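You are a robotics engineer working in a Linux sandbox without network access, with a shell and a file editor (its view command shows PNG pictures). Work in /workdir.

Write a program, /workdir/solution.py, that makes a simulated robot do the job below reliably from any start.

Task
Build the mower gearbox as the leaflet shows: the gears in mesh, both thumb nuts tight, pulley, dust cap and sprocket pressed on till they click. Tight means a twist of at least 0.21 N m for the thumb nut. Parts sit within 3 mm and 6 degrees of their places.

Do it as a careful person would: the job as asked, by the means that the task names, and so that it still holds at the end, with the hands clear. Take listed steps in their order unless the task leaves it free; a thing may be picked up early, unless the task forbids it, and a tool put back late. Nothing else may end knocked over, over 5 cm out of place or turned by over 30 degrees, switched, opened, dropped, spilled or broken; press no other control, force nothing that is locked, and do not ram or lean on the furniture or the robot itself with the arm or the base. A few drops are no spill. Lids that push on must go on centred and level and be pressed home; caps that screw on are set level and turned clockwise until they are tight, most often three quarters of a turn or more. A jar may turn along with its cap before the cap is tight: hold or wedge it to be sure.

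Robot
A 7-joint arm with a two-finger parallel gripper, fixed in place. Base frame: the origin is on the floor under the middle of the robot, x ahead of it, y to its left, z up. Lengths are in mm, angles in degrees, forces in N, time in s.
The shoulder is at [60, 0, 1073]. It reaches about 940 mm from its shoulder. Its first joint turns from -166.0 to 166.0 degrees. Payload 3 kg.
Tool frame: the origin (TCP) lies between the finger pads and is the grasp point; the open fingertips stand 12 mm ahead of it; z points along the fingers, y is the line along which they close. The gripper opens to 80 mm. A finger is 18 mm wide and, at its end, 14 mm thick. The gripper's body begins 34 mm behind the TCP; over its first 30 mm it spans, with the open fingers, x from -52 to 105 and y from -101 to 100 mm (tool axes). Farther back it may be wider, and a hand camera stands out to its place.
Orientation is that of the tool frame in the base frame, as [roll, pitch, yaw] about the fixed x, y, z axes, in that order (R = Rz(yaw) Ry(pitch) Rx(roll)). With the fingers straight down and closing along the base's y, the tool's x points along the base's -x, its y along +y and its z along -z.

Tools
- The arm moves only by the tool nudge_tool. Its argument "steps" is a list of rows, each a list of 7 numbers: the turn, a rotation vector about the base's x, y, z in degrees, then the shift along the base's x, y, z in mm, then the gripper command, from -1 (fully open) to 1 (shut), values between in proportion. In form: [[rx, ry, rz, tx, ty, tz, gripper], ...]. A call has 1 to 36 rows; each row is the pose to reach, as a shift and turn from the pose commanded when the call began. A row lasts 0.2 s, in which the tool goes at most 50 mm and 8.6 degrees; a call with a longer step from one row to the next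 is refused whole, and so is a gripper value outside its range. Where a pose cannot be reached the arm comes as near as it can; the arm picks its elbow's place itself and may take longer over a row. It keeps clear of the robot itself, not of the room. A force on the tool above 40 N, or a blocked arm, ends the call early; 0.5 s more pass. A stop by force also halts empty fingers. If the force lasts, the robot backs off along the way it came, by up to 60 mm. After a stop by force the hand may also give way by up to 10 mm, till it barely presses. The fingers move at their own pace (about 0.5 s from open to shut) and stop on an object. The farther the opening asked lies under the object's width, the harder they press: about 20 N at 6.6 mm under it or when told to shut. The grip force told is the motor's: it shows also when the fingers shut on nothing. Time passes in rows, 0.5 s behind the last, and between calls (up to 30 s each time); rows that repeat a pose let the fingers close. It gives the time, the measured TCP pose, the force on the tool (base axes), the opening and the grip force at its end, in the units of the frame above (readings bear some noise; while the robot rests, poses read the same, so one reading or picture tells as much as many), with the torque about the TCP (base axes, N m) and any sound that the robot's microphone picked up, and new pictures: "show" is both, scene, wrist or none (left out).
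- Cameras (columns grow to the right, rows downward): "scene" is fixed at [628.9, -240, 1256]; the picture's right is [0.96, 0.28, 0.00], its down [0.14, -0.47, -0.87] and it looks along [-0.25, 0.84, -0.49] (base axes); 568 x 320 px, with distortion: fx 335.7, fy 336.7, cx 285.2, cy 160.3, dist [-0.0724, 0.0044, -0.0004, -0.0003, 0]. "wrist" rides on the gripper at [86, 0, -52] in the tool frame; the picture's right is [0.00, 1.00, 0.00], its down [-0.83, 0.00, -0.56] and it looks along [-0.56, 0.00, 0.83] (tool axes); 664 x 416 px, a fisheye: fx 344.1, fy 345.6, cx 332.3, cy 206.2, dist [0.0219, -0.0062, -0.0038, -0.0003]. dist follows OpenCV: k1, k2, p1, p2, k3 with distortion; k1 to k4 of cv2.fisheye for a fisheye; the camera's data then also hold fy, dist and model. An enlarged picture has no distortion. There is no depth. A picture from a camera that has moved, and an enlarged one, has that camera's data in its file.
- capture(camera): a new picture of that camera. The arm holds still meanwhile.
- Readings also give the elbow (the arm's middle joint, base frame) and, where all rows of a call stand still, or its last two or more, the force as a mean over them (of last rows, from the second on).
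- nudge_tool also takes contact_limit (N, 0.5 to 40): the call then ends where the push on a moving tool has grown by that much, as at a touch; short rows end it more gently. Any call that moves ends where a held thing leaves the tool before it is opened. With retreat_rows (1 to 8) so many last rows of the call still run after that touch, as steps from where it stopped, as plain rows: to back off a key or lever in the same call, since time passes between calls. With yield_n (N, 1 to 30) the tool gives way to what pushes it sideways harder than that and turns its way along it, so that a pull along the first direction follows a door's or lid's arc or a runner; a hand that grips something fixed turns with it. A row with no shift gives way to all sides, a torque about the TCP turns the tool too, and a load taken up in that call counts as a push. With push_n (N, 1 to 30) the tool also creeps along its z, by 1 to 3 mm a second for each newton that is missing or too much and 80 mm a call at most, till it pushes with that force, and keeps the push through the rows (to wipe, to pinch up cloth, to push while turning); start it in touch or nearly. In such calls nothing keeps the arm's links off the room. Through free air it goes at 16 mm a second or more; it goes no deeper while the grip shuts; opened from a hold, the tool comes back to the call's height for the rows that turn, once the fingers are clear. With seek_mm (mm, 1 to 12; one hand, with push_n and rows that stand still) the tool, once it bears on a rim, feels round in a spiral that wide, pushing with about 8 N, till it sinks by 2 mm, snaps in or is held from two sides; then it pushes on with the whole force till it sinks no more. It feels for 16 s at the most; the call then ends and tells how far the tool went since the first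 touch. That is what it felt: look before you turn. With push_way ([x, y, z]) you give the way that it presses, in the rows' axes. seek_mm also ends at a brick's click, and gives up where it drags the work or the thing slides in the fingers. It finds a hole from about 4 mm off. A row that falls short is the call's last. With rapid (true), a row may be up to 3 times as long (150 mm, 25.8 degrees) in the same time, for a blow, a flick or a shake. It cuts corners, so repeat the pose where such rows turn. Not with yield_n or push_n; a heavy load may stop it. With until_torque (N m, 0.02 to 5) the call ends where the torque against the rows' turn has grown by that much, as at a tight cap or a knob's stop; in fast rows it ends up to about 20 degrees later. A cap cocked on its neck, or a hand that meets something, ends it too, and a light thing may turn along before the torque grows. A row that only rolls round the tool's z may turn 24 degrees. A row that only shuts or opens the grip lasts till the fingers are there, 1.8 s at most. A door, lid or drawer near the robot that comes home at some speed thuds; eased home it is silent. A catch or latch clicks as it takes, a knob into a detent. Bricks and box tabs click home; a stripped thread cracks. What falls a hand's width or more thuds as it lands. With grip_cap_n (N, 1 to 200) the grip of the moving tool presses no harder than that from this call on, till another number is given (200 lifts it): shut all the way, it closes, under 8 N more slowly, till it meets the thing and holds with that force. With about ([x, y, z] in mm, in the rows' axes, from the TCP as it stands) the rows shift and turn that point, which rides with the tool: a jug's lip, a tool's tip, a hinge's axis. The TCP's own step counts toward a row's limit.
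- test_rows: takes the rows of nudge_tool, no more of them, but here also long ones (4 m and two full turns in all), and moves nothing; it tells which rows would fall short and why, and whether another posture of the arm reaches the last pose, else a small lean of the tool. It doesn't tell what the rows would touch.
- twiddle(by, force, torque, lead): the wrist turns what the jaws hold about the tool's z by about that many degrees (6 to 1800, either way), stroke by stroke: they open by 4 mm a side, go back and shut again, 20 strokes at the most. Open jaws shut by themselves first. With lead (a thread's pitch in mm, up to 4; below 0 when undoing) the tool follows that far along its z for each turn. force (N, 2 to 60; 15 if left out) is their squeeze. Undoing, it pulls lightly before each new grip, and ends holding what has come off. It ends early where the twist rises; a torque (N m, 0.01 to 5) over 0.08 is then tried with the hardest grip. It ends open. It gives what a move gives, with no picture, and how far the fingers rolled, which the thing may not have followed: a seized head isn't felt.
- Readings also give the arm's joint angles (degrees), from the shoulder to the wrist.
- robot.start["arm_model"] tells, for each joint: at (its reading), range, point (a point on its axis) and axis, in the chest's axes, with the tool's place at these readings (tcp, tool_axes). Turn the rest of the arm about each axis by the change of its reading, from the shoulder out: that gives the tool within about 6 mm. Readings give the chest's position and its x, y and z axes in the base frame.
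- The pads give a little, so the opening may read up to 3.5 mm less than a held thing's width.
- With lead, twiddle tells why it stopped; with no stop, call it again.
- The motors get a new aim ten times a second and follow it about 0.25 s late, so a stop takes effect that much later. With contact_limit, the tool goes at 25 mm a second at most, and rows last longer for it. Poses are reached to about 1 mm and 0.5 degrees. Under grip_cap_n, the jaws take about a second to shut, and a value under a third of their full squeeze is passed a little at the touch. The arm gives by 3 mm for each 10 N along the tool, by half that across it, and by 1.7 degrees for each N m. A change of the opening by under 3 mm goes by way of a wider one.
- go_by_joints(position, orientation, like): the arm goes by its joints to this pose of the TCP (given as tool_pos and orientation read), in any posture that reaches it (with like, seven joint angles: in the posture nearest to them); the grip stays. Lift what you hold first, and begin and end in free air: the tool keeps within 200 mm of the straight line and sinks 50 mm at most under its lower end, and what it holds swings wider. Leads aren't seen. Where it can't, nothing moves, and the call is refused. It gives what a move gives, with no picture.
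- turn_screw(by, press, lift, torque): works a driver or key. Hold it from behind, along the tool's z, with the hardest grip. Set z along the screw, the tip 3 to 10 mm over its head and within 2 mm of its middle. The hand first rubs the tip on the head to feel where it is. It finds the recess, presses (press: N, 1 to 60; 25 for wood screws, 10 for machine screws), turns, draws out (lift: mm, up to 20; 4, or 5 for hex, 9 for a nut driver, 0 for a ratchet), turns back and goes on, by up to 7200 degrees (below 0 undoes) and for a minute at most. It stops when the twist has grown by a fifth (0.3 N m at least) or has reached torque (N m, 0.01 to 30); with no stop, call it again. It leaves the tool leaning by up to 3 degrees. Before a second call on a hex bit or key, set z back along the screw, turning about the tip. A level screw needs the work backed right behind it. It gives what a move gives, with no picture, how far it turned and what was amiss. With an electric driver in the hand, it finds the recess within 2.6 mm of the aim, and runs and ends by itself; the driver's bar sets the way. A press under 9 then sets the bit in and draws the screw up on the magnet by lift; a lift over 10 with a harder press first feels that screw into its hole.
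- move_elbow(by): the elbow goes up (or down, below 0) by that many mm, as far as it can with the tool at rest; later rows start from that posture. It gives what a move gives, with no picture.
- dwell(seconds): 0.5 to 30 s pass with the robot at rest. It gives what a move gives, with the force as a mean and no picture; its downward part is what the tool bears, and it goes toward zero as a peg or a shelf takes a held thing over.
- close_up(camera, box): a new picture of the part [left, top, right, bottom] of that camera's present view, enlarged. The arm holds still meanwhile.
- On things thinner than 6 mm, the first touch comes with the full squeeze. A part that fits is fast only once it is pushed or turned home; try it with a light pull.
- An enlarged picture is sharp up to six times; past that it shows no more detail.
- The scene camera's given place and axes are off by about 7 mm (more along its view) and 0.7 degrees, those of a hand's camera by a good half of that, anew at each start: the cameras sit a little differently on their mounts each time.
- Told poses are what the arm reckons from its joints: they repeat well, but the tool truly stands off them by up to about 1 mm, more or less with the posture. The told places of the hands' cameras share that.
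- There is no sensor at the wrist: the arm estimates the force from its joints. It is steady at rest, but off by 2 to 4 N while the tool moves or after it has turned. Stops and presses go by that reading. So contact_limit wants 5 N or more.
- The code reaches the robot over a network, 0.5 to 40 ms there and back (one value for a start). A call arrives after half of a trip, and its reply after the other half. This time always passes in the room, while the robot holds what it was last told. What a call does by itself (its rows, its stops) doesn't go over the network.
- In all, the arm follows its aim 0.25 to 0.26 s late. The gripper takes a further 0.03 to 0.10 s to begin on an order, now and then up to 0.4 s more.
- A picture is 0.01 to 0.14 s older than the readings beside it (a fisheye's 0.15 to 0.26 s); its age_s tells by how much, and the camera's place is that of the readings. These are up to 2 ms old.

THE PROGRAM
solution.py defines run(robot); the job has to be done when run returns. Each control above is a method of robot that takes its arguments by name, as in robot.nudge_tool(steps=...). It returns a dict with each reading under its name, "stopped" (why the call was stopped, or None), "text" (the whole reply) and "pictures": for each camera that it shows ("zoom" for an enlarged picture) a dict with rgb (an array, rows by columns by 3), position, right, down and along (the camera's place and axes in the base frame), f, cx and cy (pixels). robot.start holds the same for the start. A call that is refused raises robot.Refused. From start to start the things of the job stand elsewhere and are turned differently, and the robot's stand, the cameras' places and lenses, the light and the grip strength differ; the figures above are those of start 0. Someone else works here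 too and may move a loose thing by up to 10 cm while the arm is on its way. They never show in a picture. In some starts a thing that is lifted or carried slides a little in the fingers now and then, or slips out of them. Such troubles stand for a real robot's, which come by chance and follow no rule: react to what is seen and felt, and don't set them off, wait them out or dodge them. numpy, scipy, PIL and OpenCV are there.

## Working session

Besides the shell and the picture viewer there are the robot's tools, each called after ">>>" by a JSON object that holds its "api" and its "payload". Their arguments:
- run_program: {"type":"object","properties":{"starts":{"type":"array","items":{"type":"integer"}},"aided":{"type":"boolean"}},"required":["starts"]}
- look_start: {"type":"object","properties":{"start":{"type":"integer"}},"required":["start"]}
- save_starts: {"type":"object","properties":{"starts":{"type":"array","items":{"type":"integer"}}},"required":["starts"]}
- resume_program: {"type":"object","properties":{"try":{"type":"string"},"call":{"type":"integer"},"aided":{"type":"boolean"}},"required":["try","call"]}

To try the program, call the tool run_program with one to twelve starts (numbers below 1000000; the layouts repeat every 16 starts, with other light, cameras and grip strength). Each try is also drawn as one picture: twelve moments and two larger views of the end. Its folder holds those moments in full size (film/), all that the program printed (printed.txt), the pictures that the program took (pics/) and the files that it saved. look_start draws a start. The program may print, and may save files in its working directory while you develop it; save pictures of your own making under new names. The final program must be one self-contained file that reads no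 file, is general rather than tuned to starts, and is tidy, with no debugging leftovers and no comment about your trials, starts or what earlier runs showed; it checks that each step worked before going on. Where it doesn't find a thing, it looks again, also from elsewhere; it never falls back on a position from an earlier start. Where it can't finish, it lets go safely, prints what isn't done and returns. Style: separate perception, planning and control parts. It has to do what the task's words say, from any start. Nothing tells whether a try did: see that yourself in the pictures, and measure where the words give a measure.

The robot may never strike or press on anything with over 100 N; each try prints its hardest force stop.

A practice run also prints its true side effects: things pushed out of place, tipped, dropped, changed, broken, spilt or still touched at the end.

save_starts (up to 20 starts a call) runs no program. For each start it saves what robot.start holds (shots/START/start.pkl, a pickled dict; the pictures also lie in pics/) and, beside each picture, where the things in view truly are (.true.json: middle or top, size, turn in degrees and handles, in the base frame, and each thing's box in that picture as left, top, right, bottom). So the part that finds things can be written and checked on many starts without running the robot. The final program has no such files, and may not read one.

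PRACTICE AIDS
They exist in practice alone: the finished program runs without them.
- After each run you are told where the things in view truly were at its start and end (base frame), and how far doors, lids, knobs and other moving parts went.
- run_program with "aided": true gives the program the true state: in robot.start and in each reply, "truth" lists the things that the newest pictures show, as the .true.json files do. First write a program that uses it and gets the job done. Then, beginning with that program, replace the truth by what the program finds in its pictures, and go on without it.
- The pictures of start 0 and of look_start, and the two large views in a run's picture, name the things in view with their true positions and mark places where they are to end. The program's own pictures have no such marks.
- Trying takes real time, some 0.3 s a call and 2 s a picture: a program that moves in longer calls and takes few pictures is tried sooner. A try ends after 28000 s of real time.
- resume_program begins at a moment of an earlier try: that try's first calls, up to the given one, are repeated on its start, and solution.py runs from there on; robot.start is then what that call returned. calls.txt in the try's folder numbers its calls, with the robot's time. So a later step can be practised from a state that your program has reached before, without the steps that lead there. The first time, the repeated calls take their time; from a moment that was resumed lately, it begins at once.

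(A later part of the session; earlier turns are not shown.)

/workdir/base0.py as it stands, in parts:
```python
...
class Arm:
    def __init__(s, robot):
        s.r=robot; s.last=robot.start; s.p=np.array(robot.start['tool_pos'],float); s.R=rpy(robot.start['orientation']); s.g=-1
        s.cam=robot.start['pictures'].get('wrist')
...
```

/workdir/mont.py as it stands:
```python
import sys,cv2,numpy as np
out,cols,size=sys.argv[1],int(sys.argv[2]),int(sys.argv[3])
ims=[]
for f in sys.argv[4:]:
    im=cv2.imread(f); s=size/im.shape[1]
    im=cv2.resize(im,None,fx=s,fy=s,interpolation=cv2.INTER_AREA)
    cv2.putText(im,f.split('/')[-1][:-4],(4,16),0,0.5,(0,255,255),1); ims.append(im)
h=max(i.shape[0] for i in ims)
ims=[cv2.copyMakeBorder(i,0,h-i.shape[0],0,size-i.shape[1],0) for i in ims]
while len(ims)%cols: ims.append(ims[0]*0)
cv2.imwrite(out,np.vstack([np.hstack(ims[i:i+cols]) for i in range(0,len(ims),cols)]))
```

>>> {"api": "run_program", "payload": {"starts": [14,15,3,4]}}

```text
start 14: the program ran to its end; ended at 15 s after 10 calls; force stops 0; side effects: none; picture: runs/007_start14/film.png
truly, at the start (base frame, mm): flanged bush middle [132.0, 805.0, 763.0], turned 87.0 degrees; flanged bush middle [450.0, 600.0, 763.0], turned -39.0 degrees; flanged bush middle [387.0, 339.0, 763.0], turned -22.0 degrees; flanged bush middle [155.0, 472.0, 749.0], turned -121.0 degrees; flanged bush middle [235.0, 426.0, 763.0], turned -165.0 degrees; flanged bush middle [445.0, 415.0, 763.0], turned -179.0 degrees; pinion shaft middle [123.0, 518.0, 782.0], turned 175.0 degrees; double gear shaft middle [364.0, 723.0, 796.0], turned -147.0 degrees; large gear shaft middle [138.0, 682.0, 796.0], turned -45.0 degrees; pillar middle [454.0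, 697.0, 760.0], turned -73.0 degrees; pillar middle [464.0, 177.0, 760.0], turned 88.0 degrees; bridge plate middle [269.0, 467.0, 771.0], turned -45.0 degrees; thumb nut middle [402.0, 653.0, 764.0], turned 14.0 degrees; thumb nut middle [633.0, 402.0, 764.0], turned -98.0 degrees; belt pulley middle [560.0, 571.0, 755.0], turned 85.0 degrees; dust cap middle [600.0, 335.0, 764.0], turned 37.0 degrees
truly, at the end (base frame, mm): flanged bush middle [132.0, 805.0, 763.0], turned 87.0 degrees; flanged bush middle [450.0, 600.0, 763.0], turned -39.0 degrees; flanged bush middle [387.0, 339.0, 763.0], turned -22.0 degrees; flanged bush middle [155.0, 472.0, 749.0], turned -121.0 degrees; flanged bush middle [235.0, 426.0, 763.0], turned -165.0 degrees; flanged bush middle [445.0, 415.0, 763.0], turned -179.0 degrees; pinion shaft middle [123.0, 518.0, 782.0], turned 175.0 degrees; double gear shaft middle [364.0, 723.0, 796.0], turned -147.0 degrees; large gear shaft middle [138.0, 682.0, 796.0], turned -45.0 degrees; pillar middle [454.0, 697.0, 760.0], turned -73.0 degrees; pillar middle [464.0, 177.0, 760.0], turned 88.0 degrees; bridge plate middle [269.0, 467.0, 771.0], turned -45.0 degrees; thumb nut middle [402.0, 653.0, 764.0], turned 14.0 degrees; thumb nut middle [633.0, 402.0, 764.0], turned -98.0 degrees; belt pulley middle [560.0, 571.0, 755.0], turned 85.0 degrees; dust cap middle [600.0, 335.0, 764.0], turned 37.0 degrees
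begin 06:30:55
side 2.8 real 2.1 [462.6, 123.9, 900.0] [-179.9, 0.0, -155.4] F [-1.8, 0.1, 0.7] w 79.9 0.1 | None
front 7.5 real 4.2 [462.5, 123.9, 899.9] [179.9, -17.1, 114.7] F [2.4, 0.1, -0.3] w 52.0 0.2 | None
back 15.3 real 6.2 [463.2, 124.3, 899.6] [-179.8, 16.9, -65.4] F [-3.1, -0.9, -1.3] w 79.9 0.0 | None
end 06:31:10

start 15: the program ran to its end; ended at 29 s after 29 calls; force stops 0; side effects: none; picture: runs/007_start15/film.png
truly, at the start (base frame, mm): flanged bush middle [365.0, 653.0, 763.0], turned -111.0 degrees; flanged bush middle [100.0, 613.0, 763.0], turned 125.0 degrees; flanged bush middle [325.0, 343.0, 763.0], turned -92.0 degrees; flanged bush middle [12.0, 582.0, 763.0], turned 143.0 degrees; flanged bush middle [513.0, 549.0, 749.0], turned -62.0 degrees; flanged bush middle [519.0, 465.0, 763.0], turned 157.0 degrees; pinion shaft middle [214.0, 776.0, 796.0], turned -52.0 degrees; double gear shaft middle [281.0, 732.0, 796.0], turned -32.0 degrees; large gear shaft middle [67.0, 682.0, 796.0], turned -45.0 degrees; pillar middle [461.0, 529.0, 774.0], turned 84.0 degrees; pillar middle [535.0, 340.0, 774.0], turned -100.0 degrees; bridge plate middle [198.0, 467.0, 771.0], turned -45.0 degrees; thumb nut middle [565.0, 415.0, 764.0], turned 121.0 degrees; thumb nut middle [218.0, 334.0, 750.0], turned -115.0 degrees; belt pulley middle [392.0, 357.0, 764.0], turned -45.0 degrees; dust cap middle [416.0, 584.0, 764.0], turned 77.0 degrees
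truly, at the end (base frame, mm): flanged bush middle [365.0, 653.0, 763.0], turned -111.0 degrees; flanged bush middle [100.0, 613.0, 763.0], turned 125.0 degrees; flanged bush middle [325.0, 343.0, 763.0], turned -92.0 degrees; flanged bush middle [12.0, 582.0, 763.0], turned 143.0 degrees; flanged bush middle [513.0, 549.0, 749.0], turned -62.0 degrees; flanged bush middle [519.0, 465.0, 763.0], turned 157.0 degrees; pinion shaft middle [214.0, 776.0, 796.0], turned -52.0 degrees; double gear shaft middle [281.0, 732.0, 796.0], turned -32.0 degrees; large gear shaft middle [67.0, 682.0, 796.0], turned -45.0 degrees; pillar middle [461.0, 529.0, 774.0], turned 84.0 degrees; pillar middle [535.0, 340.0, 774.0], turned -100.0 degrees; bridge plate middle [198.0, 467.0, 771.0], turned -45.0 degrees; thumb nut middle [565.0, 415.0, 764.0], turned 121.0 degrees; thumb nut middle [218.0, 334.0, 750.0], turned -115.0 degrees; belt pulley middle [392.0, 357.0, 764.0], turned -45.0 degrees; dust cap middle [416.0, 584.0, 764.0], turned 77.0 degrees
4, -0.7, -1.8] w 52.0 0.1 | None
x+.3 3.9 real 0.6 [400.3, 399.6, 899.7] [-179.9, 0.0, -160.3] F [-1.5, -0.9, -1.6] w 52.0 0.1 | None
x+.3 4.6 real 0.6 [401.3, 399.8, 899.8] [-179.9, 0.0, -160.3] F [-1.8, -0.7, -1.8] w 52.0 0.1 | None
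x+.3 5.3 real 0.6 [401.3, 399.8, 899.7] [-179.9, 0.0, -160.3] F [-1.6, -0.7, -1.8] w 52.0 0.1 | None
x+.3 6.1 real 1.0 [401.3, 399.8, 899.7] [-179.9, 0.0, -160.3] F [-1.8, -0.9, -2.0] w 52.0 0.1 | None
x+.3 6.8 real 0.5 [402.2, 399.9, 899.8] [-179.9, 0.0, -160.3] F [-1.7, -1.1, -1.9] w 52.0 0.1 | None
x+.3 7.5 real 0.4 [402.1, 399.9, 899.7] [-179.9, 0.0, -160.3] F [-1.6, -0.9, -1.6] w 52.0 0.1 | None
x+.3 8.3 real 0.4 [402.2, 399.9, 899.8] [-179.9, 0.0, -160.3] F [-1.7, -0.8, -1.5] w 52.0 0.1 | None
x-.3 9.0 real 0.5 [402.1, 399.9, 899.7] [-179.9, 0.0, -160.3] F [-1.6, -0.8, -1.4] w 52.0 0.1 | None
x-.3 9.8 real 0.6 [402.1, 399.9, 899.7] [-179.9, 0.0, -160.3] F [-1.5, -0.9, -1.1] w 52.0 0.1 | None
x-.3 10.5 real 0.6 [402.1, 399.9, 899.7] [-179.9, 0.0, -160.3] F [-1.6, -0.7, -0.9] w 52.0 0.0 | None
x-.3 11.2 real 1.0 [401.1, 400.0, 899.7] [-179.9, 0.0, -160.3] F [-1.1, -0.8, -1.2] w 52.0 0.1 | None
x-.3 12.0 real 0.5 [401.2, 400.0, 899.8] [-179.9, 0.0, -160.3] F [-1.0, -0.8, -1.4] w 52.0 0.1 | None
x-.3 12.7 real 0.5 [401.2, 400.0, 899.7] [-179.9, 0.0, -160.3] F [-1.3, -0.7, -1.6] w 52.0 0.2 | None
x-.3 13.5 real 0.5 [400.3, 399.4, 899.9] [-179.9, 0.0, -160.3] F [-1.4, -0.4, -1.8] w 52.0 0.1 | None
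x-.3 14.2 real 0.5 [400.4, 399.5, 900.0] [-179.9, 0.0, -160.3] F [-1.6, -0.4, -1.5] w 52.0 0.0 | None
z-.3 14.9 real 0.4 [400.4, 399.5, 899.9] [-179.9, 0.0, -160.3] F [-1.7, -0.6, -1.3] w 52.0 0.0 | None
z-.3 15.7 real 0.4 [400.4, 399.5, 899.9] [-179.9, 0.0, -160.3] F [-1.6, -0.5, -1.4] w 52.0 0.0 | None
z-.3 16.4 real 1.1 [400.3, 399.8, 898.4] [-179.9, 0.0, -160.3] F [-1.2, -1.0, -1.4] w 52.0 0.1 | None
z-.3 17.1 real 0.5 [400.3, 399.8, 898.4] [-179.9, 0.0, -160.3] F [-1.1, -1.0, -1.6] w 52.0 0.0 | None
z-.3 17.9 real 0.5 [400.3, 399.8, 898.5] [-179.9, 0.0, -160.3] F [-1.1, -0.9, -1.8] w 52.0 0.0 | None
dwell 21.4 real 2.1 [400.3, 399.8, 898.4] [-179.9, 0.0, -160.3] F [-1.3, -0.8, -1.6] w 52.0 0.1 | None
dwell 24.9 real 2.4 [400.3, 399.8, 898.4] [-179.9, 0.0, -160.3] F [-1.2, -0.7, -2.1] w 52.0 0.0 | None
dwell 28.5 real 2.0 [400.3, 399.8, 898.5] [-179.9, 0.0, -160.3] F [-1.2, -1.2, -2.2] w 52.0 0.1 | None
test 0.6545677185058594
zoom 1.267491340637207
cap 2.1257426738739014
zoom 1.3370633125305176 154.8 (664, 664, 3)
end 06:31:16

start 3: the program ran to its end; ended at 29 s after 29 calls; force stops 0; side effects: none; picture: runs/007_start3/film.png
truly, at the start (base frame, mm): flanged bush middle [153.0, 404.0, 749.0], turned 12.0 degrees; flanged bush middle [309.0, 731.0, 752.0], turned -49.0 degrees; flanged bush middle [77.0, 544.0, 763.0], turned -95.0 degrees; flanged bush middle [199.0, 336.0, 749.0], turned -178.0 degrees; flanged bush middle [149.0, 555.0, 763.0], turned -73.0 degrees; flanged bush middle [508.0, 208.0, 763.0], turned 29.0 degrees; pinion shaft middle [93.0, 823.0, 782.0], turned 44.0 degrees; double gear shaft middle [220.0, 817.0, 782.0], turned 66.0 degrees; large gear shaft middle [102.0, 647.0, 796.0], turned -45.0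 degrees; pillar middle [387.0, 681.0, 760.0], turned 123.0 degrees; pillar middle [409.0, 573.0, 774.0], turned 154.0 degrees; bridge plate middle [233.0, 431.0, 771.0], turned -45.0 degrees; thumb nut middle [356.0, 255.0, 764.0], turned -85.0 degrees; thumb nut middle [590.0, 213.0, 750.0], turned 20.0 degrees; belt pulley middle [536.0, 504.0, 759.0], turned 118.0 degrees; dust cap middle [424.0, 149.0, 750.0], turned 7.0 degrees
truly, at the end (base frame, mm): flanged bush middle [153.0, 404.0, 749.0], turned 12.0 degrees; flanged bush middle [309.0, 731.0, 752.0], turned -49.0 degrees; flanged bush middle [77.0, 544.0, 763.0], turned -95.0 degrees; flanged bush middle [199.0, 336.0, 749.0], turned -178.0 degrees; flanged bush middle [149.0, 555.0, 763.0], turned -73.0 degrees; flanged bush middle [508.0, 208.0, 763.0], turned 29.0 degrees; pinion shaft middle [93.0, 823.0, 782.0], turned 44.0 degrees; double gear shaft middle [220.0, 817.0, 782.0], turned 66.0 degrees; large gear shaft middle [102.0, 647.0, 796.0], turned -45.0 degrees; pillar middle [387.0, 681.0, 760.0], turned 123.0 degrees; pillar middle [409.0, 573.0, 774.0], turned 154.0 degrees; bridge plate middle [233.0, 431.0, 771.0], turned -45.0 degrees; thumb nut middle [356.0, 255.0, 764.0], turned -85.0 degrees; thumb nut middle [590.0, 213.0, 750.0], turned 20.0 degrees; belt pulley middle [536.0, 504.0, 759.0], turned 118.0 degrees; dust cap middle [424.0, 149.0, 750.0], turned 7.0 degrees
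one
x+.3 3.0 real 0.7 [399.8, 400.2, 899.6] [179.8, 0.1, -159.9] F [0.7, 0.9, 2.4] w 51.9 0.1 | None
x+.3 3.8 real 0.6 [399.9, 400.2, 899.7] [179.8, 0.1, -159.9] F [0.4, 0.4, 1.8] w 51.9 0.1 | None
x+.3 4.5 real 0.6 [401.4, 399.5, 899.6] [179.8, 0.1, -159.9] F [-0.4, -3.3, 2.9] w 51.9 0.1 | None
x+.3 5.2 real 0.6 [401.3, 399.5, 899.5] [179.8, 0.1, -159.9] F [-0.9, -3.0, 1.9] w 51.9 0.1 | None
x+.3 6.0 real 1.1 [401.3, 399.5, 899.6] [179.8, 0.1, -159.9] F [0.0, -2.0, 2.5] w 51.9 0.0 | None
x+.3 6.7 real 0.5 [402.0, 399.8, 899.6] [179.8, 0.1, -159.9] F [0.2, -1.6, 2.2] w 51.9 0.1 | None
x+.3 7.4 real 0.5 [401.7, 399.9, 899.7] [179.8, 0.1, -159.9] F [0.3, -0.2, 2.1] w 51.9 0.0 | None
x+.3 8.2 real 0.5 [402.6, 400.2, 900.0] [179.8, 0.1, -159.9] F [-0.5, -1.2, 2.0] w 51.9 0.0 | None
x-.3 8.9 real 0.6 [402.0, 399.8, 899.7] [179.8, 0.1, -159.9] F [2.1, -1.4, 2.3] w 51.9 0.0 | None
x-.3 9.7 real 0.5 [402.2, 399.7, 899.5] [179.8, 0.1, -159.9] F [2.7, -0.8, 2.1] w 51.9 0.1 | None
x-.3 10.4 real 0.5 [401.3, 399.4, 899.7] [179.8, 0.1, -159.9] F [0.4, -1.8, 0.5] w 51.9 0.1 | None
x-.3 11.1 real 1.1 [401.4, 399.5, 899.8] [179.8, 0.1, -159.9] F [1.1, -2.6, 0.1] w 51.9 0.0 | None
x-.3 11.9 real 0.6 [401.4, 399.4, 899.7] [179.8, 0.1, -159.9] F [1.0, -2.5, 0.2] w 51.9 0.1 | None
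x-.3 12.6 real 0.6 [401.3, 399.4, 899.8] [179.8, 0.1, -159.9] F [1.0, -2.9, 0.2] w 51.9 0.1 | None
x-.3 13.3 real 0.6 [400.0, 400.3, 899.5] [179.8, 0.1, -159.9] F [-0.5, -0.2, 3.3] w 51.9 0.1 | None
x-.3 14.1 real 0.6 [400.1, 400.3, 899.6] [179.8, 0.1, -159.9] F [-0.8, -0.4, 2.6] w 51.9 0.1 | None
z-.3 14.8 real 0.4 [400.1, 400.3, 899.5] [179.8, 0.1, -159.9] F [-1.1, 0.2, 2.6] w 51.9 0.1 | None
z-.3 15.6 real 0.4 [400.1, 400.3, 899.6] [179.8, 0.1, -159.9] F [-0.8, 0.2, 2.9] w 51.9 0.1 | None
z-.3 16.3 real 0.9 [400.0, 400.2, 898.5] [179.8, 0.1, -159.9] F [0.6, 0.8, 3.1] w 51.9 0.0 | None
z-.3 17.0 real 0.5 [400.0, 400.2, 898.6] [179.8, 0.1, -159.9] F [-0.6, 1.7, 3.5] w 51.9 0.0 | None
z-.3 17.8 real 0.5 [400.0, 400.2, 898.6] [179.8, 0.1, -159.9] F [-0.6, 1.3, 4.0] w 51.9 0.1 | None
dwell 21.3 real 1.9 [400.0, 400.2, 898.5] [179.8, 0.1, -159.9] F [-0.5, 0.2, 3.0] w 51.9 0.0 | None
dwell 24.8 real 2.5 [400.0, 400.2, 898.6] [179.8, 0.1, -159.9] F [-0.2, -0.2, 3.6] w 51.9 0.1 | None
dwell 28.4 real 1.5 [400.0, 400.2, 898.6] [179.8, 0.1, -159.9] F [0.7, -0.6, 3.1] w 51.9 0.0 | None
test 0.7204933166503906
zoom 1.290454626083374
cap 1.82863187789917
zoom 1.248880386352539 154.8 (664, 664, 3)
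end 06:31:18

start 4: the program ran to its end; ended at 28 s after 29 calls; force stops 0; side effects: none; picture: runs/007_start4/film.png
truly, at the start (base frame, mm): flanged bush middle [588.0, 482.0, 763.0], turned 89.0 degrees; flanged bush middle [180.0, 534.0, 752.0], turned -30.0 degrees; flanged bush middle [423.0, 290.0, 751.0], turned 69.0 degrees; flanged bush middle [288.0, 646.0, 763.0], turned 40.0 degrees; flanged bush middle [239.0, 588.0, 763.0], turned 172.0 degrees; flanged bush middle [513.0, 711.0, 749.0], turned 62.0 degrees; pinion shaft middle [241.0, 453.0, 782.0], turned 32.0 degrees; double gear shaft middle [138.0, 593.0, 796.0], turned 145.0 degrees; large gear shaft middle [153.0, 803.0, 782.0], turned 75.0 degrees; pillar middle [492.0, 624.0, 774.0], turned 29.0 degrees; pillar middle [486.0, 216.0, 760.0], turned 147.0 degrees; bridge plate middle [339.0, 467.0, 771.0], turned -45.0 degrees; thumb nut middle [737.0, 422.0, 764.0], turned 22.0 degrees; thumb nut middle [670.0, 456.0, 764.0], turned -134.0 degrees; belt pulley middle [595.0, 560.0, 764.0], turned 141.0 degrees; dust cap middle [453.0, 246.0, 750.0], turned -100.0 degrees
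truly, at the end (base frame, mm): flanged bush middle [588.0, 482.0, 763.0], turned 89.0 degrees; flanged bush middle [180.0, 534.0, 752.0], turned -30.0 degrees; flanged bush middle [423.0, 290.0, 751.0], turned 69.0 degrees; flanged bush middle [288.0, 646.0, 763.0], turned 40.0 degrees; flanged bush middle [239.0, 588.0, 763.0], turned 172.0 degrees; flanged bush middle [513.0, 711.0, 749.0], turned 62.0 degrees; pinion shaft middle [241.0, 453.0, 782.0], turned 32.0 degrees; double gear shaft middle [138.0, 593.0, 796.0], turned 145.0 degrees; large gear shaft middle [153.0, 803.0, 782.0], turned 75.0 degrees; pillar middle [492.0, 624.0, 774.0], turned 29.0 degrees; pillar middle [486.0, 216.0, 760.0], turned 147.0 degrees; bridge plate middle [339.0, 467.0, 771.0], turned -45.0 degrees; thumb nut middle [737.0, 422.0, 764.0], turned 22.0 degrees; thumb nut middle [670.0, 456.0, 764.0], turned -134.0 degrees; belt pulley middle [595.0, 560.0, 764.0], turned 141.0 degrees; dust cap middle [453.0, 246.0, 750.0], turned -100.0 degrees
400.3, 399.8, 900.3] [180.0, -0.1, -159.8] F [-0.3, 0.6, 0.6] w 52.0 0.0 | None
x+.3 3.5 real 0.6 [400.3, 399.8, 900.2] [180.0, -0.1, -159.8] F [-0.4, 0.6, 0.8] w 52.0 0.0 | None
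x+.3 4.2 real 0.5 [400.3, 399.8, 900.2] [180.0, -0.1, -159.8] F [-0.4, 0.5, 0.9] w 52.0 0.1 | None
x+.3 5.0 real 0.5 [401.4, 400.1, 900.0] [180.0, -0.1, -159.8] F [-0.5, -0.1, 1.3] w 52.0 0.1 | None
x+.3 5.7 real 0.4 [401.3, 400.0, 899.9] [180.0, -0.1, -159.8] F [0.2, -0.3, 1.2] w 52.0 0.1 | None
x+.3 6.4 real 1.0 [401.3, 400.1, 899.9] [180.0, -0.1, -159.8] F [0.0, -0.4, 0.9] w 52.0 0.0 | None
x+.3 7.1 real 0.6 [402.6, 399.6, 900.4] [180.0, -0.1, -159.8] F [0.3, 0.1, 0.8] w 52.0 0.0 | None
x+.3 7.9 real 0.4 [402.6, 399.5, 900.3] [180.0, -0.1, -159.8] F [0.5, 0.0, 0.7] w 52.0 0.1 | None
x-.3 8.6 real 0.4 [402.6, 399.5, 900.3] [180.0, -0.1, -159.8] F [0.5, -0.1, 0.5] w 52.0 0.1 | None
x-.3 9.3 real 0.5 [401.9, 399.9, 900.1] [180.0, -0.1, -159.8] F [0.7, 0.3, 0.8] w 52.0 0.0 | None
x-.3 10.1 real 0.4 [402.1, 399.8, 900.0] [180.0, -0.1, -159.8] F [0.4, 0.1, 1.2] w 52.0 0.0 | None
x-.3 10.8 real 0.4 [400.8, 399.3, 899.9] [180.0, -0.1, -159.8] F [1.1, -1.0, 0.8] w 52.0 0.1 | None
x-.3 11.5 real 1.0 [400.9, 399.4, 900.0] [180.0, -0.1, -159.8] F [1.3, -0.9, 0.8] w 52.0 0.1 | None
x-.3 12.3 real 0.4 [400.8, 400.5, 900.2] [180.0, -0.1, -159.8] F [0.8, -1.0, 0.0] w 52.0 0.1 | None
x-.3 13.0 real 0.6 [400.7, 400.4, 900.1] [180.0, -0.1, -159.8] F [0.6, -0.8, 0.0] w 52.0 0.1 | None
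x-.3 13.7 real 0.4 [399.6, 399.8, 900.0] [180.0, -0.1, -159.8] F [0.6, -0.9, 1.0] w 52.0 0.1 | None
z-.3 14.5 real 0.5 [399.7, 399.8, 900.0] [180.0, -0.1, -159.8] F [0.4, -1.0, 1.3] w 52.0 0.0 | None
z-.3 15.2 real 0.4 [399.9, 399.8, 899.1] [180.0, -0.1, -159.8] F [0.2, -1.4, 1.3] w 52.0 0.1 | None
z-.3 15.9 real 0.4 [399.9, 399.8, 899.1] [180.0, -0.1, -159.8] F [0.4, -1.6, 1.0] w 52.0 0.0 | None
z-.3 16.7 real 1.0 [399.9, 399.8, 899.1] [180.0, -0.1, -159.8] F [0.7, -1.4, 0.9] w 52.0 0.1 | None
z-.3 17.4 real 0.5 [399.9, 399.8, 899.1] [180.0, -0.1, -159.8] F [0.7, -1.4, 0.8] w 52.0 0.0 | None
dwell 20.9 real 1.8 [399.9, 399.8, 899.1] [180.0, -0.1, -159.8] F [0.9, -1.4, 0.7] w 52.0 0.0 | None
dwell 24.4 real 1.9 [399.9, 399.8, 899.1] [180.0, -0.1, -159.8] F [1.2, -1.3, 0.7] w 52.0 0.0 | None
dwell 27.9 real 2.4 [399.9, 399.8, 899.1] [180.0, -0.1, -159.8] F [1.4, -1.2, 0.2] w 52.0 0.1 | None
test 0.13204121589660645
zoom 1.4831273555755615
cap 1.9076080322265625
zoom 1.1681714057922363 154.8 (664, 664, 3)
end 06:31:19
```

```bash
cd /workdir; grep -E "begin|end" runs/007*/printed.txt; cat runs/007_start15/printed.txt
```

```text
runs/007_start14/printed.txt:begin 06:30:55
runs/007_start14/printed.txt:end 06:31:10
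runs/007_start15/printed.txt:begin 06:30:50
runs/007_start15/printed.txt:end 06:31:16
runs/007_start3/printed.txt:begin 06:30:53
runs/007_start3/printed.txt:end 06:31:18
runs/007_start4/printed.txt:begin 06:30:55
runs/007_start4/printed.txt:end 06:31:19
begin 06:30:50
go 2.4 real 1.6 [400.8, 399.6, 899.5] [-180.0, -0.2, -160.1] F [-1.4, -0.5, -2.7] w 52.0 0.1 | None
x+.3 3.1 real 0.6 [400.3, 399.6, 899.7] [-179.9, 0.0, -160.3] F [-1.4, -0.7, -1.8] w 52.0 0.1 | None
x+.3 3.9 real 0.6 [400.3, 399.6, 899.7] [-179.9, 0.0, -160.3] F [-1.5, -0.9, -1.6] w 52.0 0.1 | None
x+.3 4.6 real 0.6 [401.3, 399.8, 899.8] [-179.9, 0.0, -160.3] F [-1.8, -0.7, -1.8] w 52.0 0.1 | None
x+.3 5.3 real 0.6 [401.3, 399.8, 899.7] [-179.9, 0.0, -160.3] F [-1.6, -0.7, -1.8] w 52.0 0.1 | None
x+.3 6.1 real 1.0 [401.3, 399.8, 899.7] [-179.9, 0.0, -160.3] F [-1.8, -0.9, -2.0] w 52.0 0.1 | None
x+.3 6.8 real 0.5 [402.2, 399.9, 899.8] [-179.9, 0.0, -160.3] F [-1.7, -1.1, -1.9] w 52.0 0.1 | None
x+.3 7.5 real 0.4 [402.1, 399.9, 899.7] [-179.9, 0.0, -160.3] F [-1.6, -0.9, -1.6] w 52.0 0.1 | None
x+.3 8.3 real 0.4 [402.2, 399.9, 899.8] [-179.9, 0.0, -160.3] F [-1.7, -0.8, -1.5] w 52.0 0.1 | None
x-.3 9.0 real 0.5 [402.1, 399.9, 899.7] [-179.9, 0.0, -160.3] F [-1.6, -0.8, -1.4] w 52.0 0.1 | None
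x-.3 9.8 real 0.6 [402.1, 399.9, 899.7] [-179.9, 0.0, -160.3] F [-1.5, -0.9, -1.1] w 52.0 0.1 | None
x-.3 10.5 real 0.6 [402.1, 399.9, 899.7] [-179.9, 0.0, -160.3] F [-1.6, -0.7, -0.9] w 52.0 0.0 | None
x-.3 11.2 real 1.0 [401.1, 400.0, 899.7] [-179.9, 0.0, -160.3] F [-1.1, -0.8, -1.2] w 52.0 0.1 | None
x-.3 12.0 real 0.5 [401.2, 400.0, 899.8] [-179.9, 0.0, -160.3] F [-1.0, -0.8, -1.4] w 52.0 0.1 | None
x-.3 12.7 real 0.5 [401.2, 400.0, 899.7] [-179.9, 0.0, -160.3] F [-1.3, -0.7, -1.6] w 52.0 0.2 | None
x-.3 13.5 real 0.5 [400.3, 399.4, 899.9] [-179.9, 0.0, -160.3] F [-1.4, -0.4, -1.8] w 52.0 0.1 | None
x-.3 14.2 real 0.5 [400.4, 399.5, 900.0] [-179.9, 0.0, -160.3] F [-1.6, -0.4, -1.5] w 52.0 0.0 | None
z-.3 14.9 real 0.4 [400.4, 399.5, 899.9] [-179.9, 0.0, -160.3] F [-1.7, -0.6, -1.3] w 52.0 0.0 | None
z-.3 15.7 real 0.4 [400.4, 399.5, 899.9] [-179.9, 0.0, -160.3] F [-1.6, -0.5, -1.4] w 52.0 0.0 | None
z-.3 16.4 real 1.1 [400.3, 399.8, 898.4] [-179.9, 0.0, -160.3] F [-1.2, -1.0, -1.4] w 52.0 0.1 | None
z-.3 17.1 real 0.5 [400.3, 399.8, 898.4] [-179.9, 0.0, -160.3] F [-1.1, -1.0, -1.6] w 52.0 0.0 | None
z-.3 17.9 real 0.5 [400.3, 399.8, 898.5] [-179.9, 0.0, -160.3] F [-1.1, -0.9, -1.8] w 52.0 0.0 | None
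dwell 21.4 real 2.1 [400.3, 399.8, 898.4] [-179.9, 0.0, -160.3] F [-1.3, -0.8, -1.6] w 52.0 0.1 | None
dwell 24.9 real 2.4 [400.3, 399.8, 898.4] [-179.9, 0.0, -160.3] F [-1.2, -0.7, -2.1] w 52.0 0.0 | None
dwell 28.5 real 2.0 [400.3, 399.8, 898.5] [-179.9, 0.0, -160.3] F [-1.2, -1.2, -2.2] w 52.0 0.1 | None
test 0.6545677185058594
zoom 1.267491340637207
cap 2.1257426738739014
zoom 1.3370633125305176 154.8 (664, 664, 3)
end 06:31:16
```

```bash
cd /workdir
cat > v/hand.py <<'EOF'
import pickle,numpy as np,cv2
from scipy.spatial.transform import Rotation as Rot
log=pickle.load(open('runs/007_start14/log.pkl','rb'))
def ortho(z,o,ex,ey,x0,x1,y0,y1,s,grid):
    R=np.array([z['right'],z['down'],z['along']]).T; c=z['position']
    u,v=np.meshgrid(np.arange(int((x1-x0)*s))/s+x0,np.arange(int((y1-y0)*s))/s+y0)
    q=(o+u[...,None]*ex+v[...,None]*ey-c)@R
    im=cv2.remap(z['rgb'][:,:,::-1].copy(),(q[...,0]/q[...,2]*z['f']+z['cx']).astype('f4'),(q[...,1]/q[...,2]*z['f']+z['cy']).astype('f4'),cv2.INTER_CUBIC)
    for t in np.arange(x0,x1,grid):
        x=int(round((t-x0)*s)); im[::4,x]=(255,0,255) if t==0 else (0,0,255); cv2.putText(im,'%g'%t,(x+1,10),0,.33,(0,255,255),1)
    for t in np.arange(y0,y1,grid):
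        y=int(round((t-y0)*s)); im[y,::4]=(255,0,255) if t==0 else (0,0,255); cv2.putText(im,'%g'%t,(1,y-1),0,.33,(0,255,255),1)
    return im
o=[];o2=[]
for nm,ax in (('side',0),('front',1)):
    p,r,z,zz=log[nm]; R=Rot.from_euler('xyz',r,degrees=True).as_matrix(); p=np.array(p)
    print(nm,(z['position']-p)@R)
    o.append(ortho(z,p,R[:,ax],R[:,2],-140,140,-240,40,3.2,20)); o2.append(ortho(zz,p,R[:,ax],R[:,2],-70,70,-60,30,6.4,10))
cv2.imwrite('v/o1.png',np.vstack([np.hstack(o),np.hstack(o2)]))
EOF
python3 v/hand.py
```

```text
side [ 3.45095160e-02 -4.50547780e+02 -1.68913903e+02]
front [-3.80459167e+02 -2.15150752e-01 -2.94698874e+02]
```

View /workdir/v/o1.png

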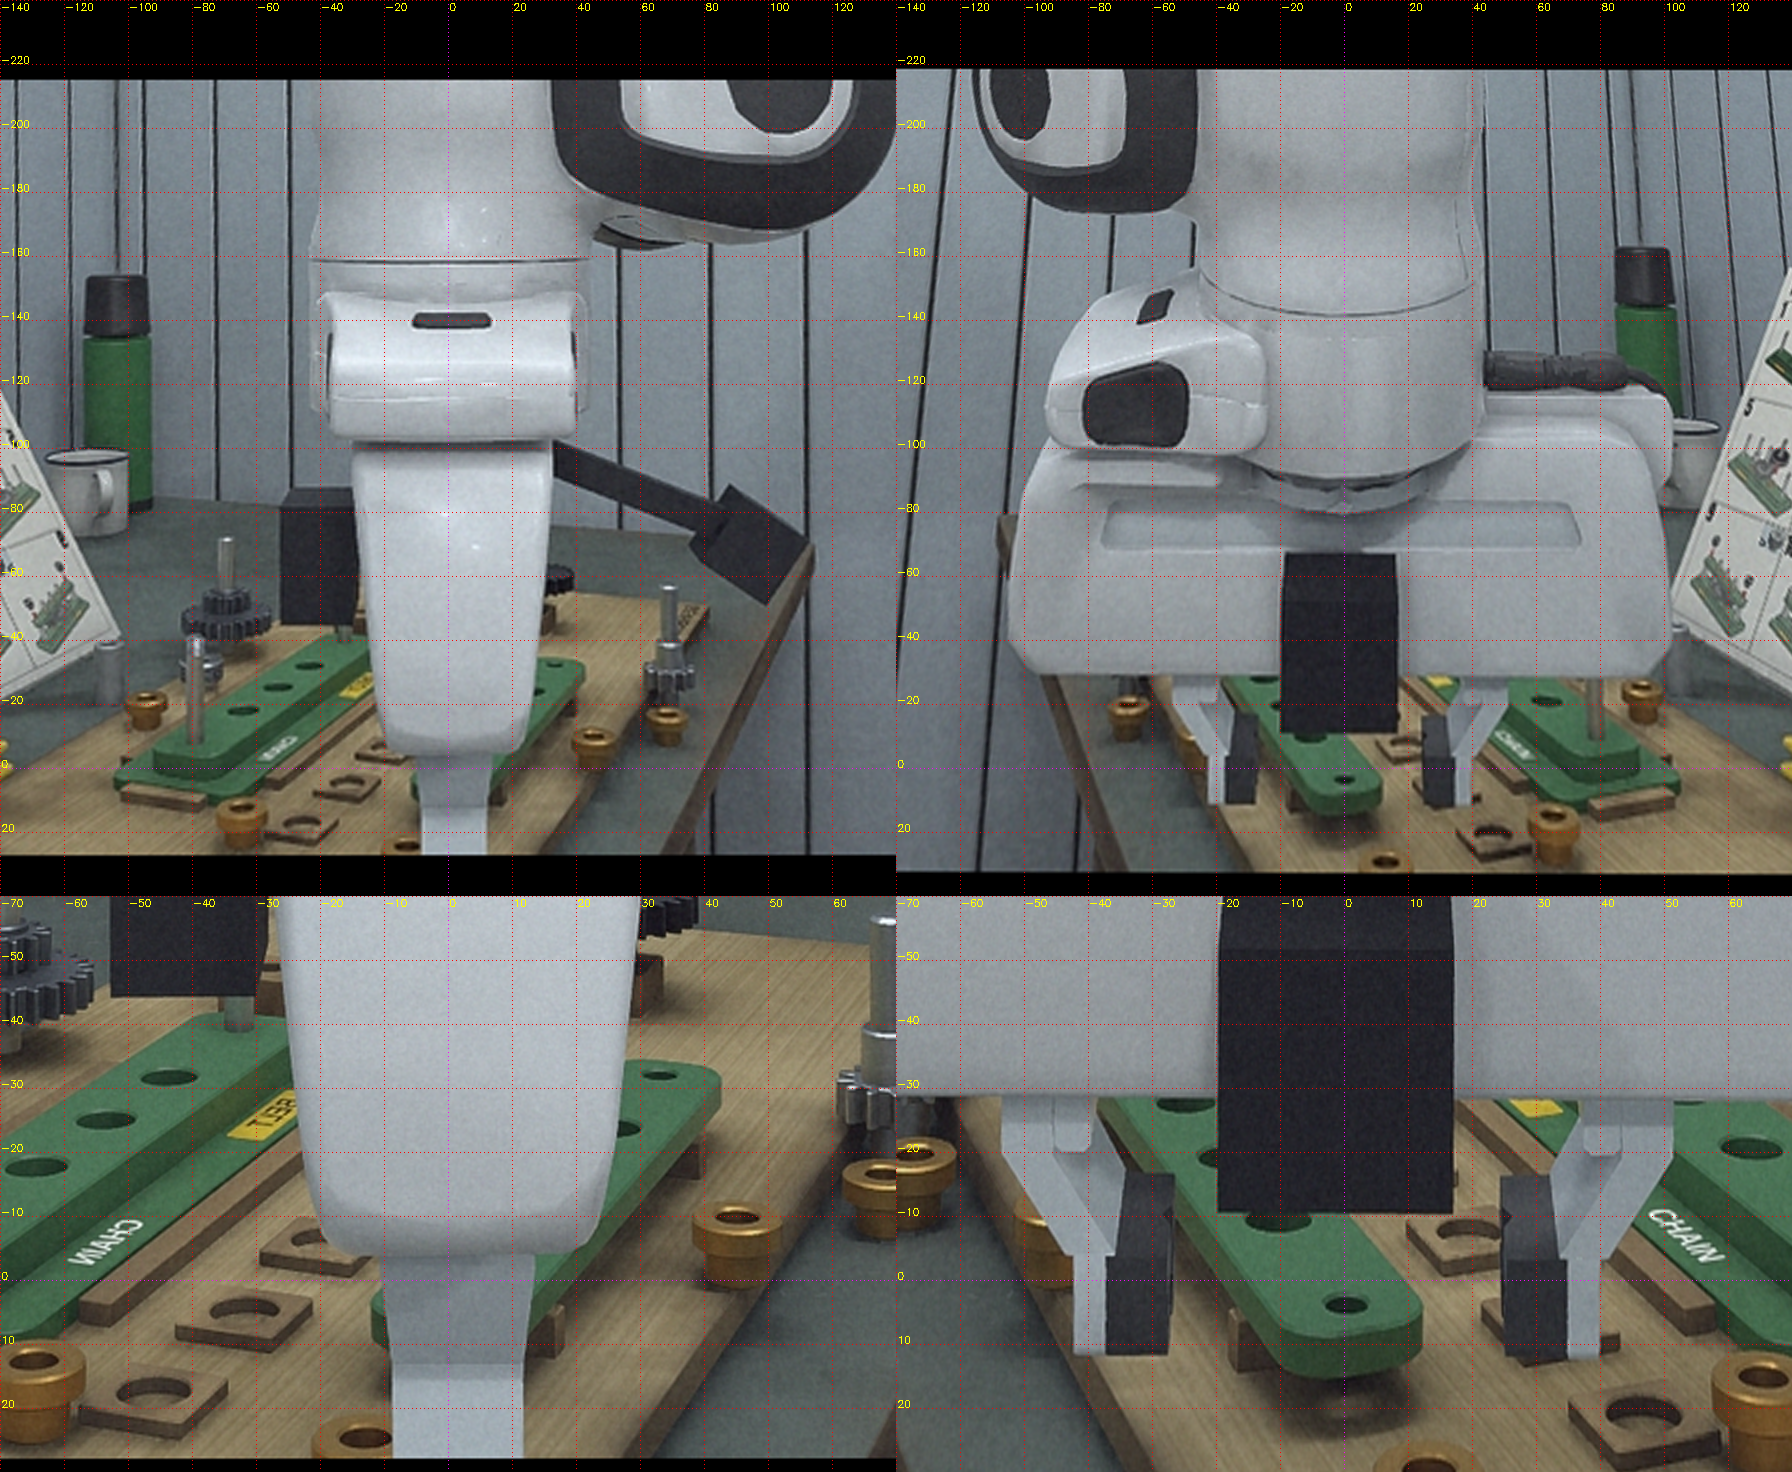

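```bash
cd /workdir
python3 mont.py v/m1.png 2 600 runs/007_start15/pad.png runs/007_start14/back_z.png
```

```text
(no output)
```

View /workdir/v/m1.png

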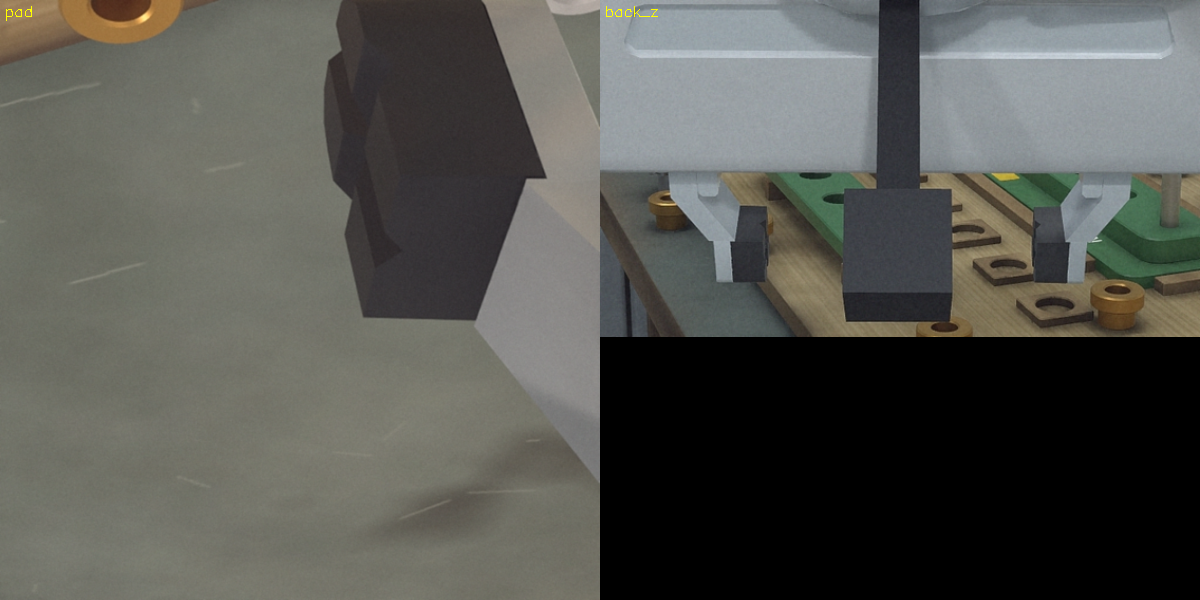

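```bash
cd /workdir; mkdir -p src; cat > src/a_math.py <<'EOF'
"""Builds the mower gearbox of the leaflet.

The file has five parts: geometry, the models of the parts, perception, planning
and control. Lengths are in mm, forces in N and angles in radians unless a name
or a call of the robot says degrees. A pose is a 4 x 4 matrix.
"""
import itertools
from dataclasses import dataclass, field

import cv2
import numpy as np
from scipy import ndimage
from scipy.spatial.transform import Rotation

cv2.setNumThreads(1)

# =============================================================================
# Geometry
# =============================================================================

DEG = np.pi / 180
EX, EY, UP = np.eye(3)


def unit(v):
    v = np.asarray(v, float)
    return v / np.maximum(np.linalg.norm(v, axis=-1, keepdims=True), 1e-12)


def turn(vector):
    """The rotation matrix of a rotation vector (or of many)."""
    return Rotation.from_rotvec(vector).as_matrix()


def turn_vector(matrix):
    return Rotation.from_matrix(matrix).as_rotvec()


def pose_of(rotation=np.eye(3), position=(0, 0, 0)):
    """A pose (or many) from rotation and position."""
    rotation, position = np.asarray(rotation, float), np.asarray(position, float)
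    pose = np.zeros(np.broadcast_shapes(rotation.shape[:-2], position.shape[:-1]) + (4, 4))
    pose[..., :3, :3], pose[..., :3, 3], pose[..., 3, 3] = rotation, position, 1
    return pose


def inverse(pose):
    return np.linalg.inv(pose)


def carry(pose, points):
    """Points given in a pose's frame, in the frame that the pose is given in."""
    points = np.asarray(points, float)
    if points.ndim == 1:
        return pose[..., :3, :3] @ points + pose[..., :3, 3]
    return points @ np.swapaxes(pose[..., :3, :3], -1, -2) + pose[..., None, :3, 3]


def shifted(pose, by):
    return pose_of(pose[..., :3, :3], pose[..., :3, 3] + by)


def turned(pose, vector, about):
    """The pose turned by a rotation vector about a point."""
    rotation = turn(vector)
    return pose_of(rotation, about - rotation @ about) @ pose


def swing(a, b):
    """The shortest rotation vector that takes direction a to direction b."""
    normal = np.cross(a, b)
    if np.linalg.norm(normal) < 1e-9:
        normal = np.cross(a, EX if abs(a[0]) < 0.9 else EY)
    return unit(normal) * angle_between(a, b)


def angle_between(a, b):
    return np.arccos(np.clip(np.sum(unit(a) * unit(b), axis=-1), -1, 1))


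def wrapped(angle, period=2 * np.pi):
    return (angle + period / 2) % period - period / 2


def heading_of(vector):
    return np.arctan2(vector[..., 1], vector[..., 0])


def level(heading):
    """The horizontal unit vector of a heading."""
    return np.stack([np.cos(heading), np.sin(heading), np.zeros_like(heading)], axis=-1)


def tool_rotation(heading, lean=0.0):
    """Fingers down with the camera toward `heading`; a positive lean lifts the camera."""
    return turn(np.multiply.outer(heading, UP)) @ np.diag([1.0, -1, -1]) @ turn(np.multiply.outer(lean, EY))

EOF
cat > src/d1_kin.py <<'EOF'

# =============================================================================
# Planning
# =============================================================================

class Kinematics:
    """Where the arm's links are at given joint angles, and the angles for a pose of the tool."""

    REST = np.radians([0, 20, 0, 110, 0, 65, 0])
    STIFFNESS = np.array([0, 0, 1, 0, 0.1, 0, 0])
    MARGIN = np.radians([5, 5, 5, 6, 5, 6, 8])

    def __init__(self, start):
        model = start["arm_model"]
        chest = pose_of(np.array(start["chest axes"]).T, start["chest position"])
        self.at = np.radians(model["at"])
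        self.low, self.high = np.radians(model["range"]).T + [self.MARGIN, -self.MARGIN]
        self.points = carry(chest, model["point"])
        self.axes = unit(np.array(model["axis"]) @ chest[:3, :3].T)
        self.tool = pose_of(Rotation.from_euler("xyz", start["orientation"], degrees=True).as_matrix(),
                            start["tool_pos"])
        self.shoulder = self.points[0]

    def forward(self, angles):
        """For rows of joint angles: the tool's poses, and a point on each joint's axis and that axis."""
        chain, points, axes = np.tile(np.eye(4), (len(angles), 1, 1)), [], []
        for point, axis, angle in zip(self.points, self.axes, (angles - self.at).T):
            points.append(carry(chain, point))
            axes.append(chain[:, :3, :3] @ axis)
            rotation = turn(np.outer(angle, axis))
            chain = chain @ pose_of(rotation, point - rotation @ point)
        return chain @ self.tool, np.stack(points, 1), np.stack(axes, 1)

    def solve(self, poses, seed=None):
        """Elbow-up joint angles for each pose, and whether they reach it."""
        if seed is None:
            angles = np.tile(self.REST, (len(poses), 1))
            angles[:, 0] = heading_of(poses[:, :3, 3] - 150 * poses[:, :3, 2] - self.shoulder)
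            middle = (self.low[6] + self.high[6]) / 2
            roll = angles[:, 0] - heading_of(poses[:, :3, 1]) + np.pi / 2
            angles[:, 6] = middle + wrapped(roll - middle)
        else:
            angles = np.array(np.broadcast_to(seed, (len(poses), 7)))
        for step in range(30):
            tool, points, axes = self.forward(angles)
            error = np.c_[(poses[:, :3, 3] - tool[:, :3, 3]) / 300,
                          turn_vector(poses[:, :3, :3] @ np.swapaxes(tool[:, :3, :3], 1, 2))]
            jacobian = np.concatenate([np.cross(axes, tool[:, None, :3, 3] - points) / 300, axes], axis=2)
            pull = self.STIFFNESS * (self.REST - angles) * (0.3 if step < 18 and seed is None else 0)
            wanted = error - np.einsum("nji,nj->ni", jacobian, pull)
            pinned = (angles <= self.low) | (angles >= self.high)
            free = jacobian * np.where(pinned, 0.02 if step % 3 else 1, 1)[..., None]
            normal = np.swapaxes(free, 1, 2) @ jacobian + 2e-3 * np.eye(6)
            change = pull + (free @ np.linalg.solve(normal, wanted[..., None]))[..., 0]
            change /= np.maximum(1, np.abs(change).max(1, keepdims=True) / 0.4)
            angles = np.clip(angles + change, self.low, self.high)
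        reached = (np.linalg.norm(error[:, :3], axis=1) < 1 / 300) & (np.linalg.norm(error[:, 3:], axis=1) < 0.3 * DEG)
        return angles, reached & (angles[:, 3] > 36 * DEG)

EOF
cat src/a_math.py src/d1_kin.py > core0.py; python3 - <<'EOF'
from core0 import *
import pickle,json,time
np.set_printoptions(suppress=True,precision=1,linewidth=200)
st=pickle.load(open('shots/1/start.pkl','rb')); K=Kinematics(st)
log=pickle.load(open('runs/005_start1/log.pkl','rb'))
q=np.radians([l[3] for l in log]); T=K.forward(q)[0]
print(np.abs(T[:,:3,3]-[l[1] for l in log]).max())
P=pose_of(Rotation.from_euler('xyz',[l[2] for l in log],degrees=True).as_matrix(),[l[1] for l in log])
t=time.time(); a,ok=K.solve(P); print(time.time()-t,ok.astype(int)); print(np.degrees(a)[:13])
print(tool_rotation(np.pi,.3).round(2))
X=[]
for s in range(16):
    th=[t for c in ('scene','wrist') for t in json.load(open(f'shots/{s}/pics/000_{c}.true.json'))['things']]
    b=[t for t in th if t['name']=='bridge plate'][0]; R=turn(UP*b['yaw']*DEG); o=np.array(b['centre'])+150*R[:,1]
    X+=[(t['centre']-o)@R for t in th]; print(s,o[:2],np.hypot(o[0]-60,o[1]).round(),end='; ')
X=np.array(X); print(X.min(0),X.max(0))
EOF
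```

```text
1.204128120126569
0.05488753318786621 [1 1 1 1 1 1 1 1 1 1 1 0 1 0 1 1 1 1 0 1 0 1 0 1 1 0 1 1 1 1 0 1 0]
[[ 11.6  28.    0.2  87.8   4.8  87.7  10.6]
 [ 16.9  -5.1   0.  140.1  -2.8  39.3  19.2]
 [ 10.4  13.1   0.5 114.4  13.7  60.4  53.2]
 [ 17.2   9.4   0.2 118.5   5.1  50.8 104.2]
 [ 14.9  11.1  -0.2 116.8  -4.5  60.2 -22.6]
 [ 23.2  20.4  -0.8 100.7 -17.7  76.4 -40.5]
 [  8.   45.1   0.7  72.1   9.8  95.1  16.5]
 [ 25.5  40.3   0.8  83.5  12.1  82.6  21.9]
 [ 41.9   5.1  -1.3 141.4 -40.6  25.1  86.5]
 [ 31.1  42.3   1.   75.1  14.3  87.7  28.2]
 [ 50.8   7.   -1.1 132.4 -33.   34.2  86.2]
 [ 15.7  68.9   0.6  28.6   5.9 104.5  17.5]
 [ 19.2   5.8   0.1 142.6   1.1   4.4  -0.5]]
[[-1.   0.  -0.3]
 [ 0.   1.   0. ]
 [ 0.3  0.  -1. ]]
0 [445.1 573.1] 690.0; 1 [620. 140.] 577.0; 2 [410.1 537.1] 641.0; 3 [339.1 537.1] 605.0; 4 [445.1 573.1] 690.0; 5 [410.1 537.1] 641.0; 6 [481.1 467.1] 629.0; 7 [375.1 573.1] 654.0; 8 [445.1 502.1] 633.0; 9 [339.1 537.1] 605.0; 10 [445.1 502.1] 633.0; 11 [516.1 361.1] 582.0; 12 [410.1 537.1] 641.0; 13 [516.1 502.1] 678.0; 14 [375.1 573.1] 654.0; 15 [304.1 573.1] 623.0; [-405.  -252.5  -22. ] [406.6 159.7  25. ]
```

```bash
cd /workdir
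cat core0.py > solution.py; cat >> solution.py <<'EOF'
import time,pickle
CAM=np.array([86.,0,-52]); CAM_AXIS=unit([-0.56,0,0.83])
def run(robot):
    K=Kinematics(robot.start); log=[]; out=open('log.txt','w')
    b=[t for t in robot.start['truth'] if t['name']=='bridge plate'][0]; R=turn(UP*b['yaw']*DEG); o=np.array(b['centre'])+150*R[:,1]; o[2]=754
    B=pose_of(R,o); yaw=b['yaw']*DEG; truth={}
    def look(tag,xy,heading,slant,dist,half=160,row=160,z=0):
        tgt=carry(B,[*xy,z]); cands=[]
        for dh in (0,15,-15,30,-30,45,-45):
            h=yaw+(heading+dh)*DEG; s=slant*DEG
            cam=tgt+dist*(level(np.array(h))*np.sin(s)+UP*np.cos(s))
            Rt=tool_rotation(h,(34-(206-row)/6-slant)*DEG); cands.append(pose_of(Rt,cam-Rt@CAM))
        q,ok=K.solve(np.array(cands)); i=np.argmax(ok); P=cands[i]; t=time.time(); t0=log[-1][1]['time'] if log else 0
        r=robot.go_by_joints(position=P[:3,3].tolist(),orientation=Rotation.from_matrix(P[:3,:3]).as_euler('xyz',degrees=True).tolist(),like=np.degrees(q[i]).tolist())
        z=robot.close_up(camera='wrist',box=[332-half,row-half,332+half,row+half])
        print(tag,i,ok.any(),P[:3,3].round(1),r['tool_pos'],np.degrees(q[i]).round(),r['joint angles'],round(r['time']-t0,1),round(time.time()-t,1),r['stopped'],file=out)
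        for th in z['truth']: truth[th['name'],tuple(th['centre'])]=th
        log.append((tag,{k:v for k,v in r.items() if k!='truth'},z['pictures']['zoom']))
    for h,s in [(-90,12),(-170,28),(-130,40),(-50,40),(-10,28)]: look('cal',(0,0),h,s,270,z=22)
    for x in (300,100,-100,-300): look('A',(x,70),-90,14,330)
    for x in (-300,-100,100,300): look('A',(x,-150),-90,14,330)
    for x in (300,100): look('B',(x,-40),-160,36,380)
    for x in (-100,-300): look('B',(x,-40),-20,36,380)
    pickle.dump(dict(log=log,truth=list(truth.values()),B=B),open('log.pkl','wb'))
EOF
```

```text
(no output)
```

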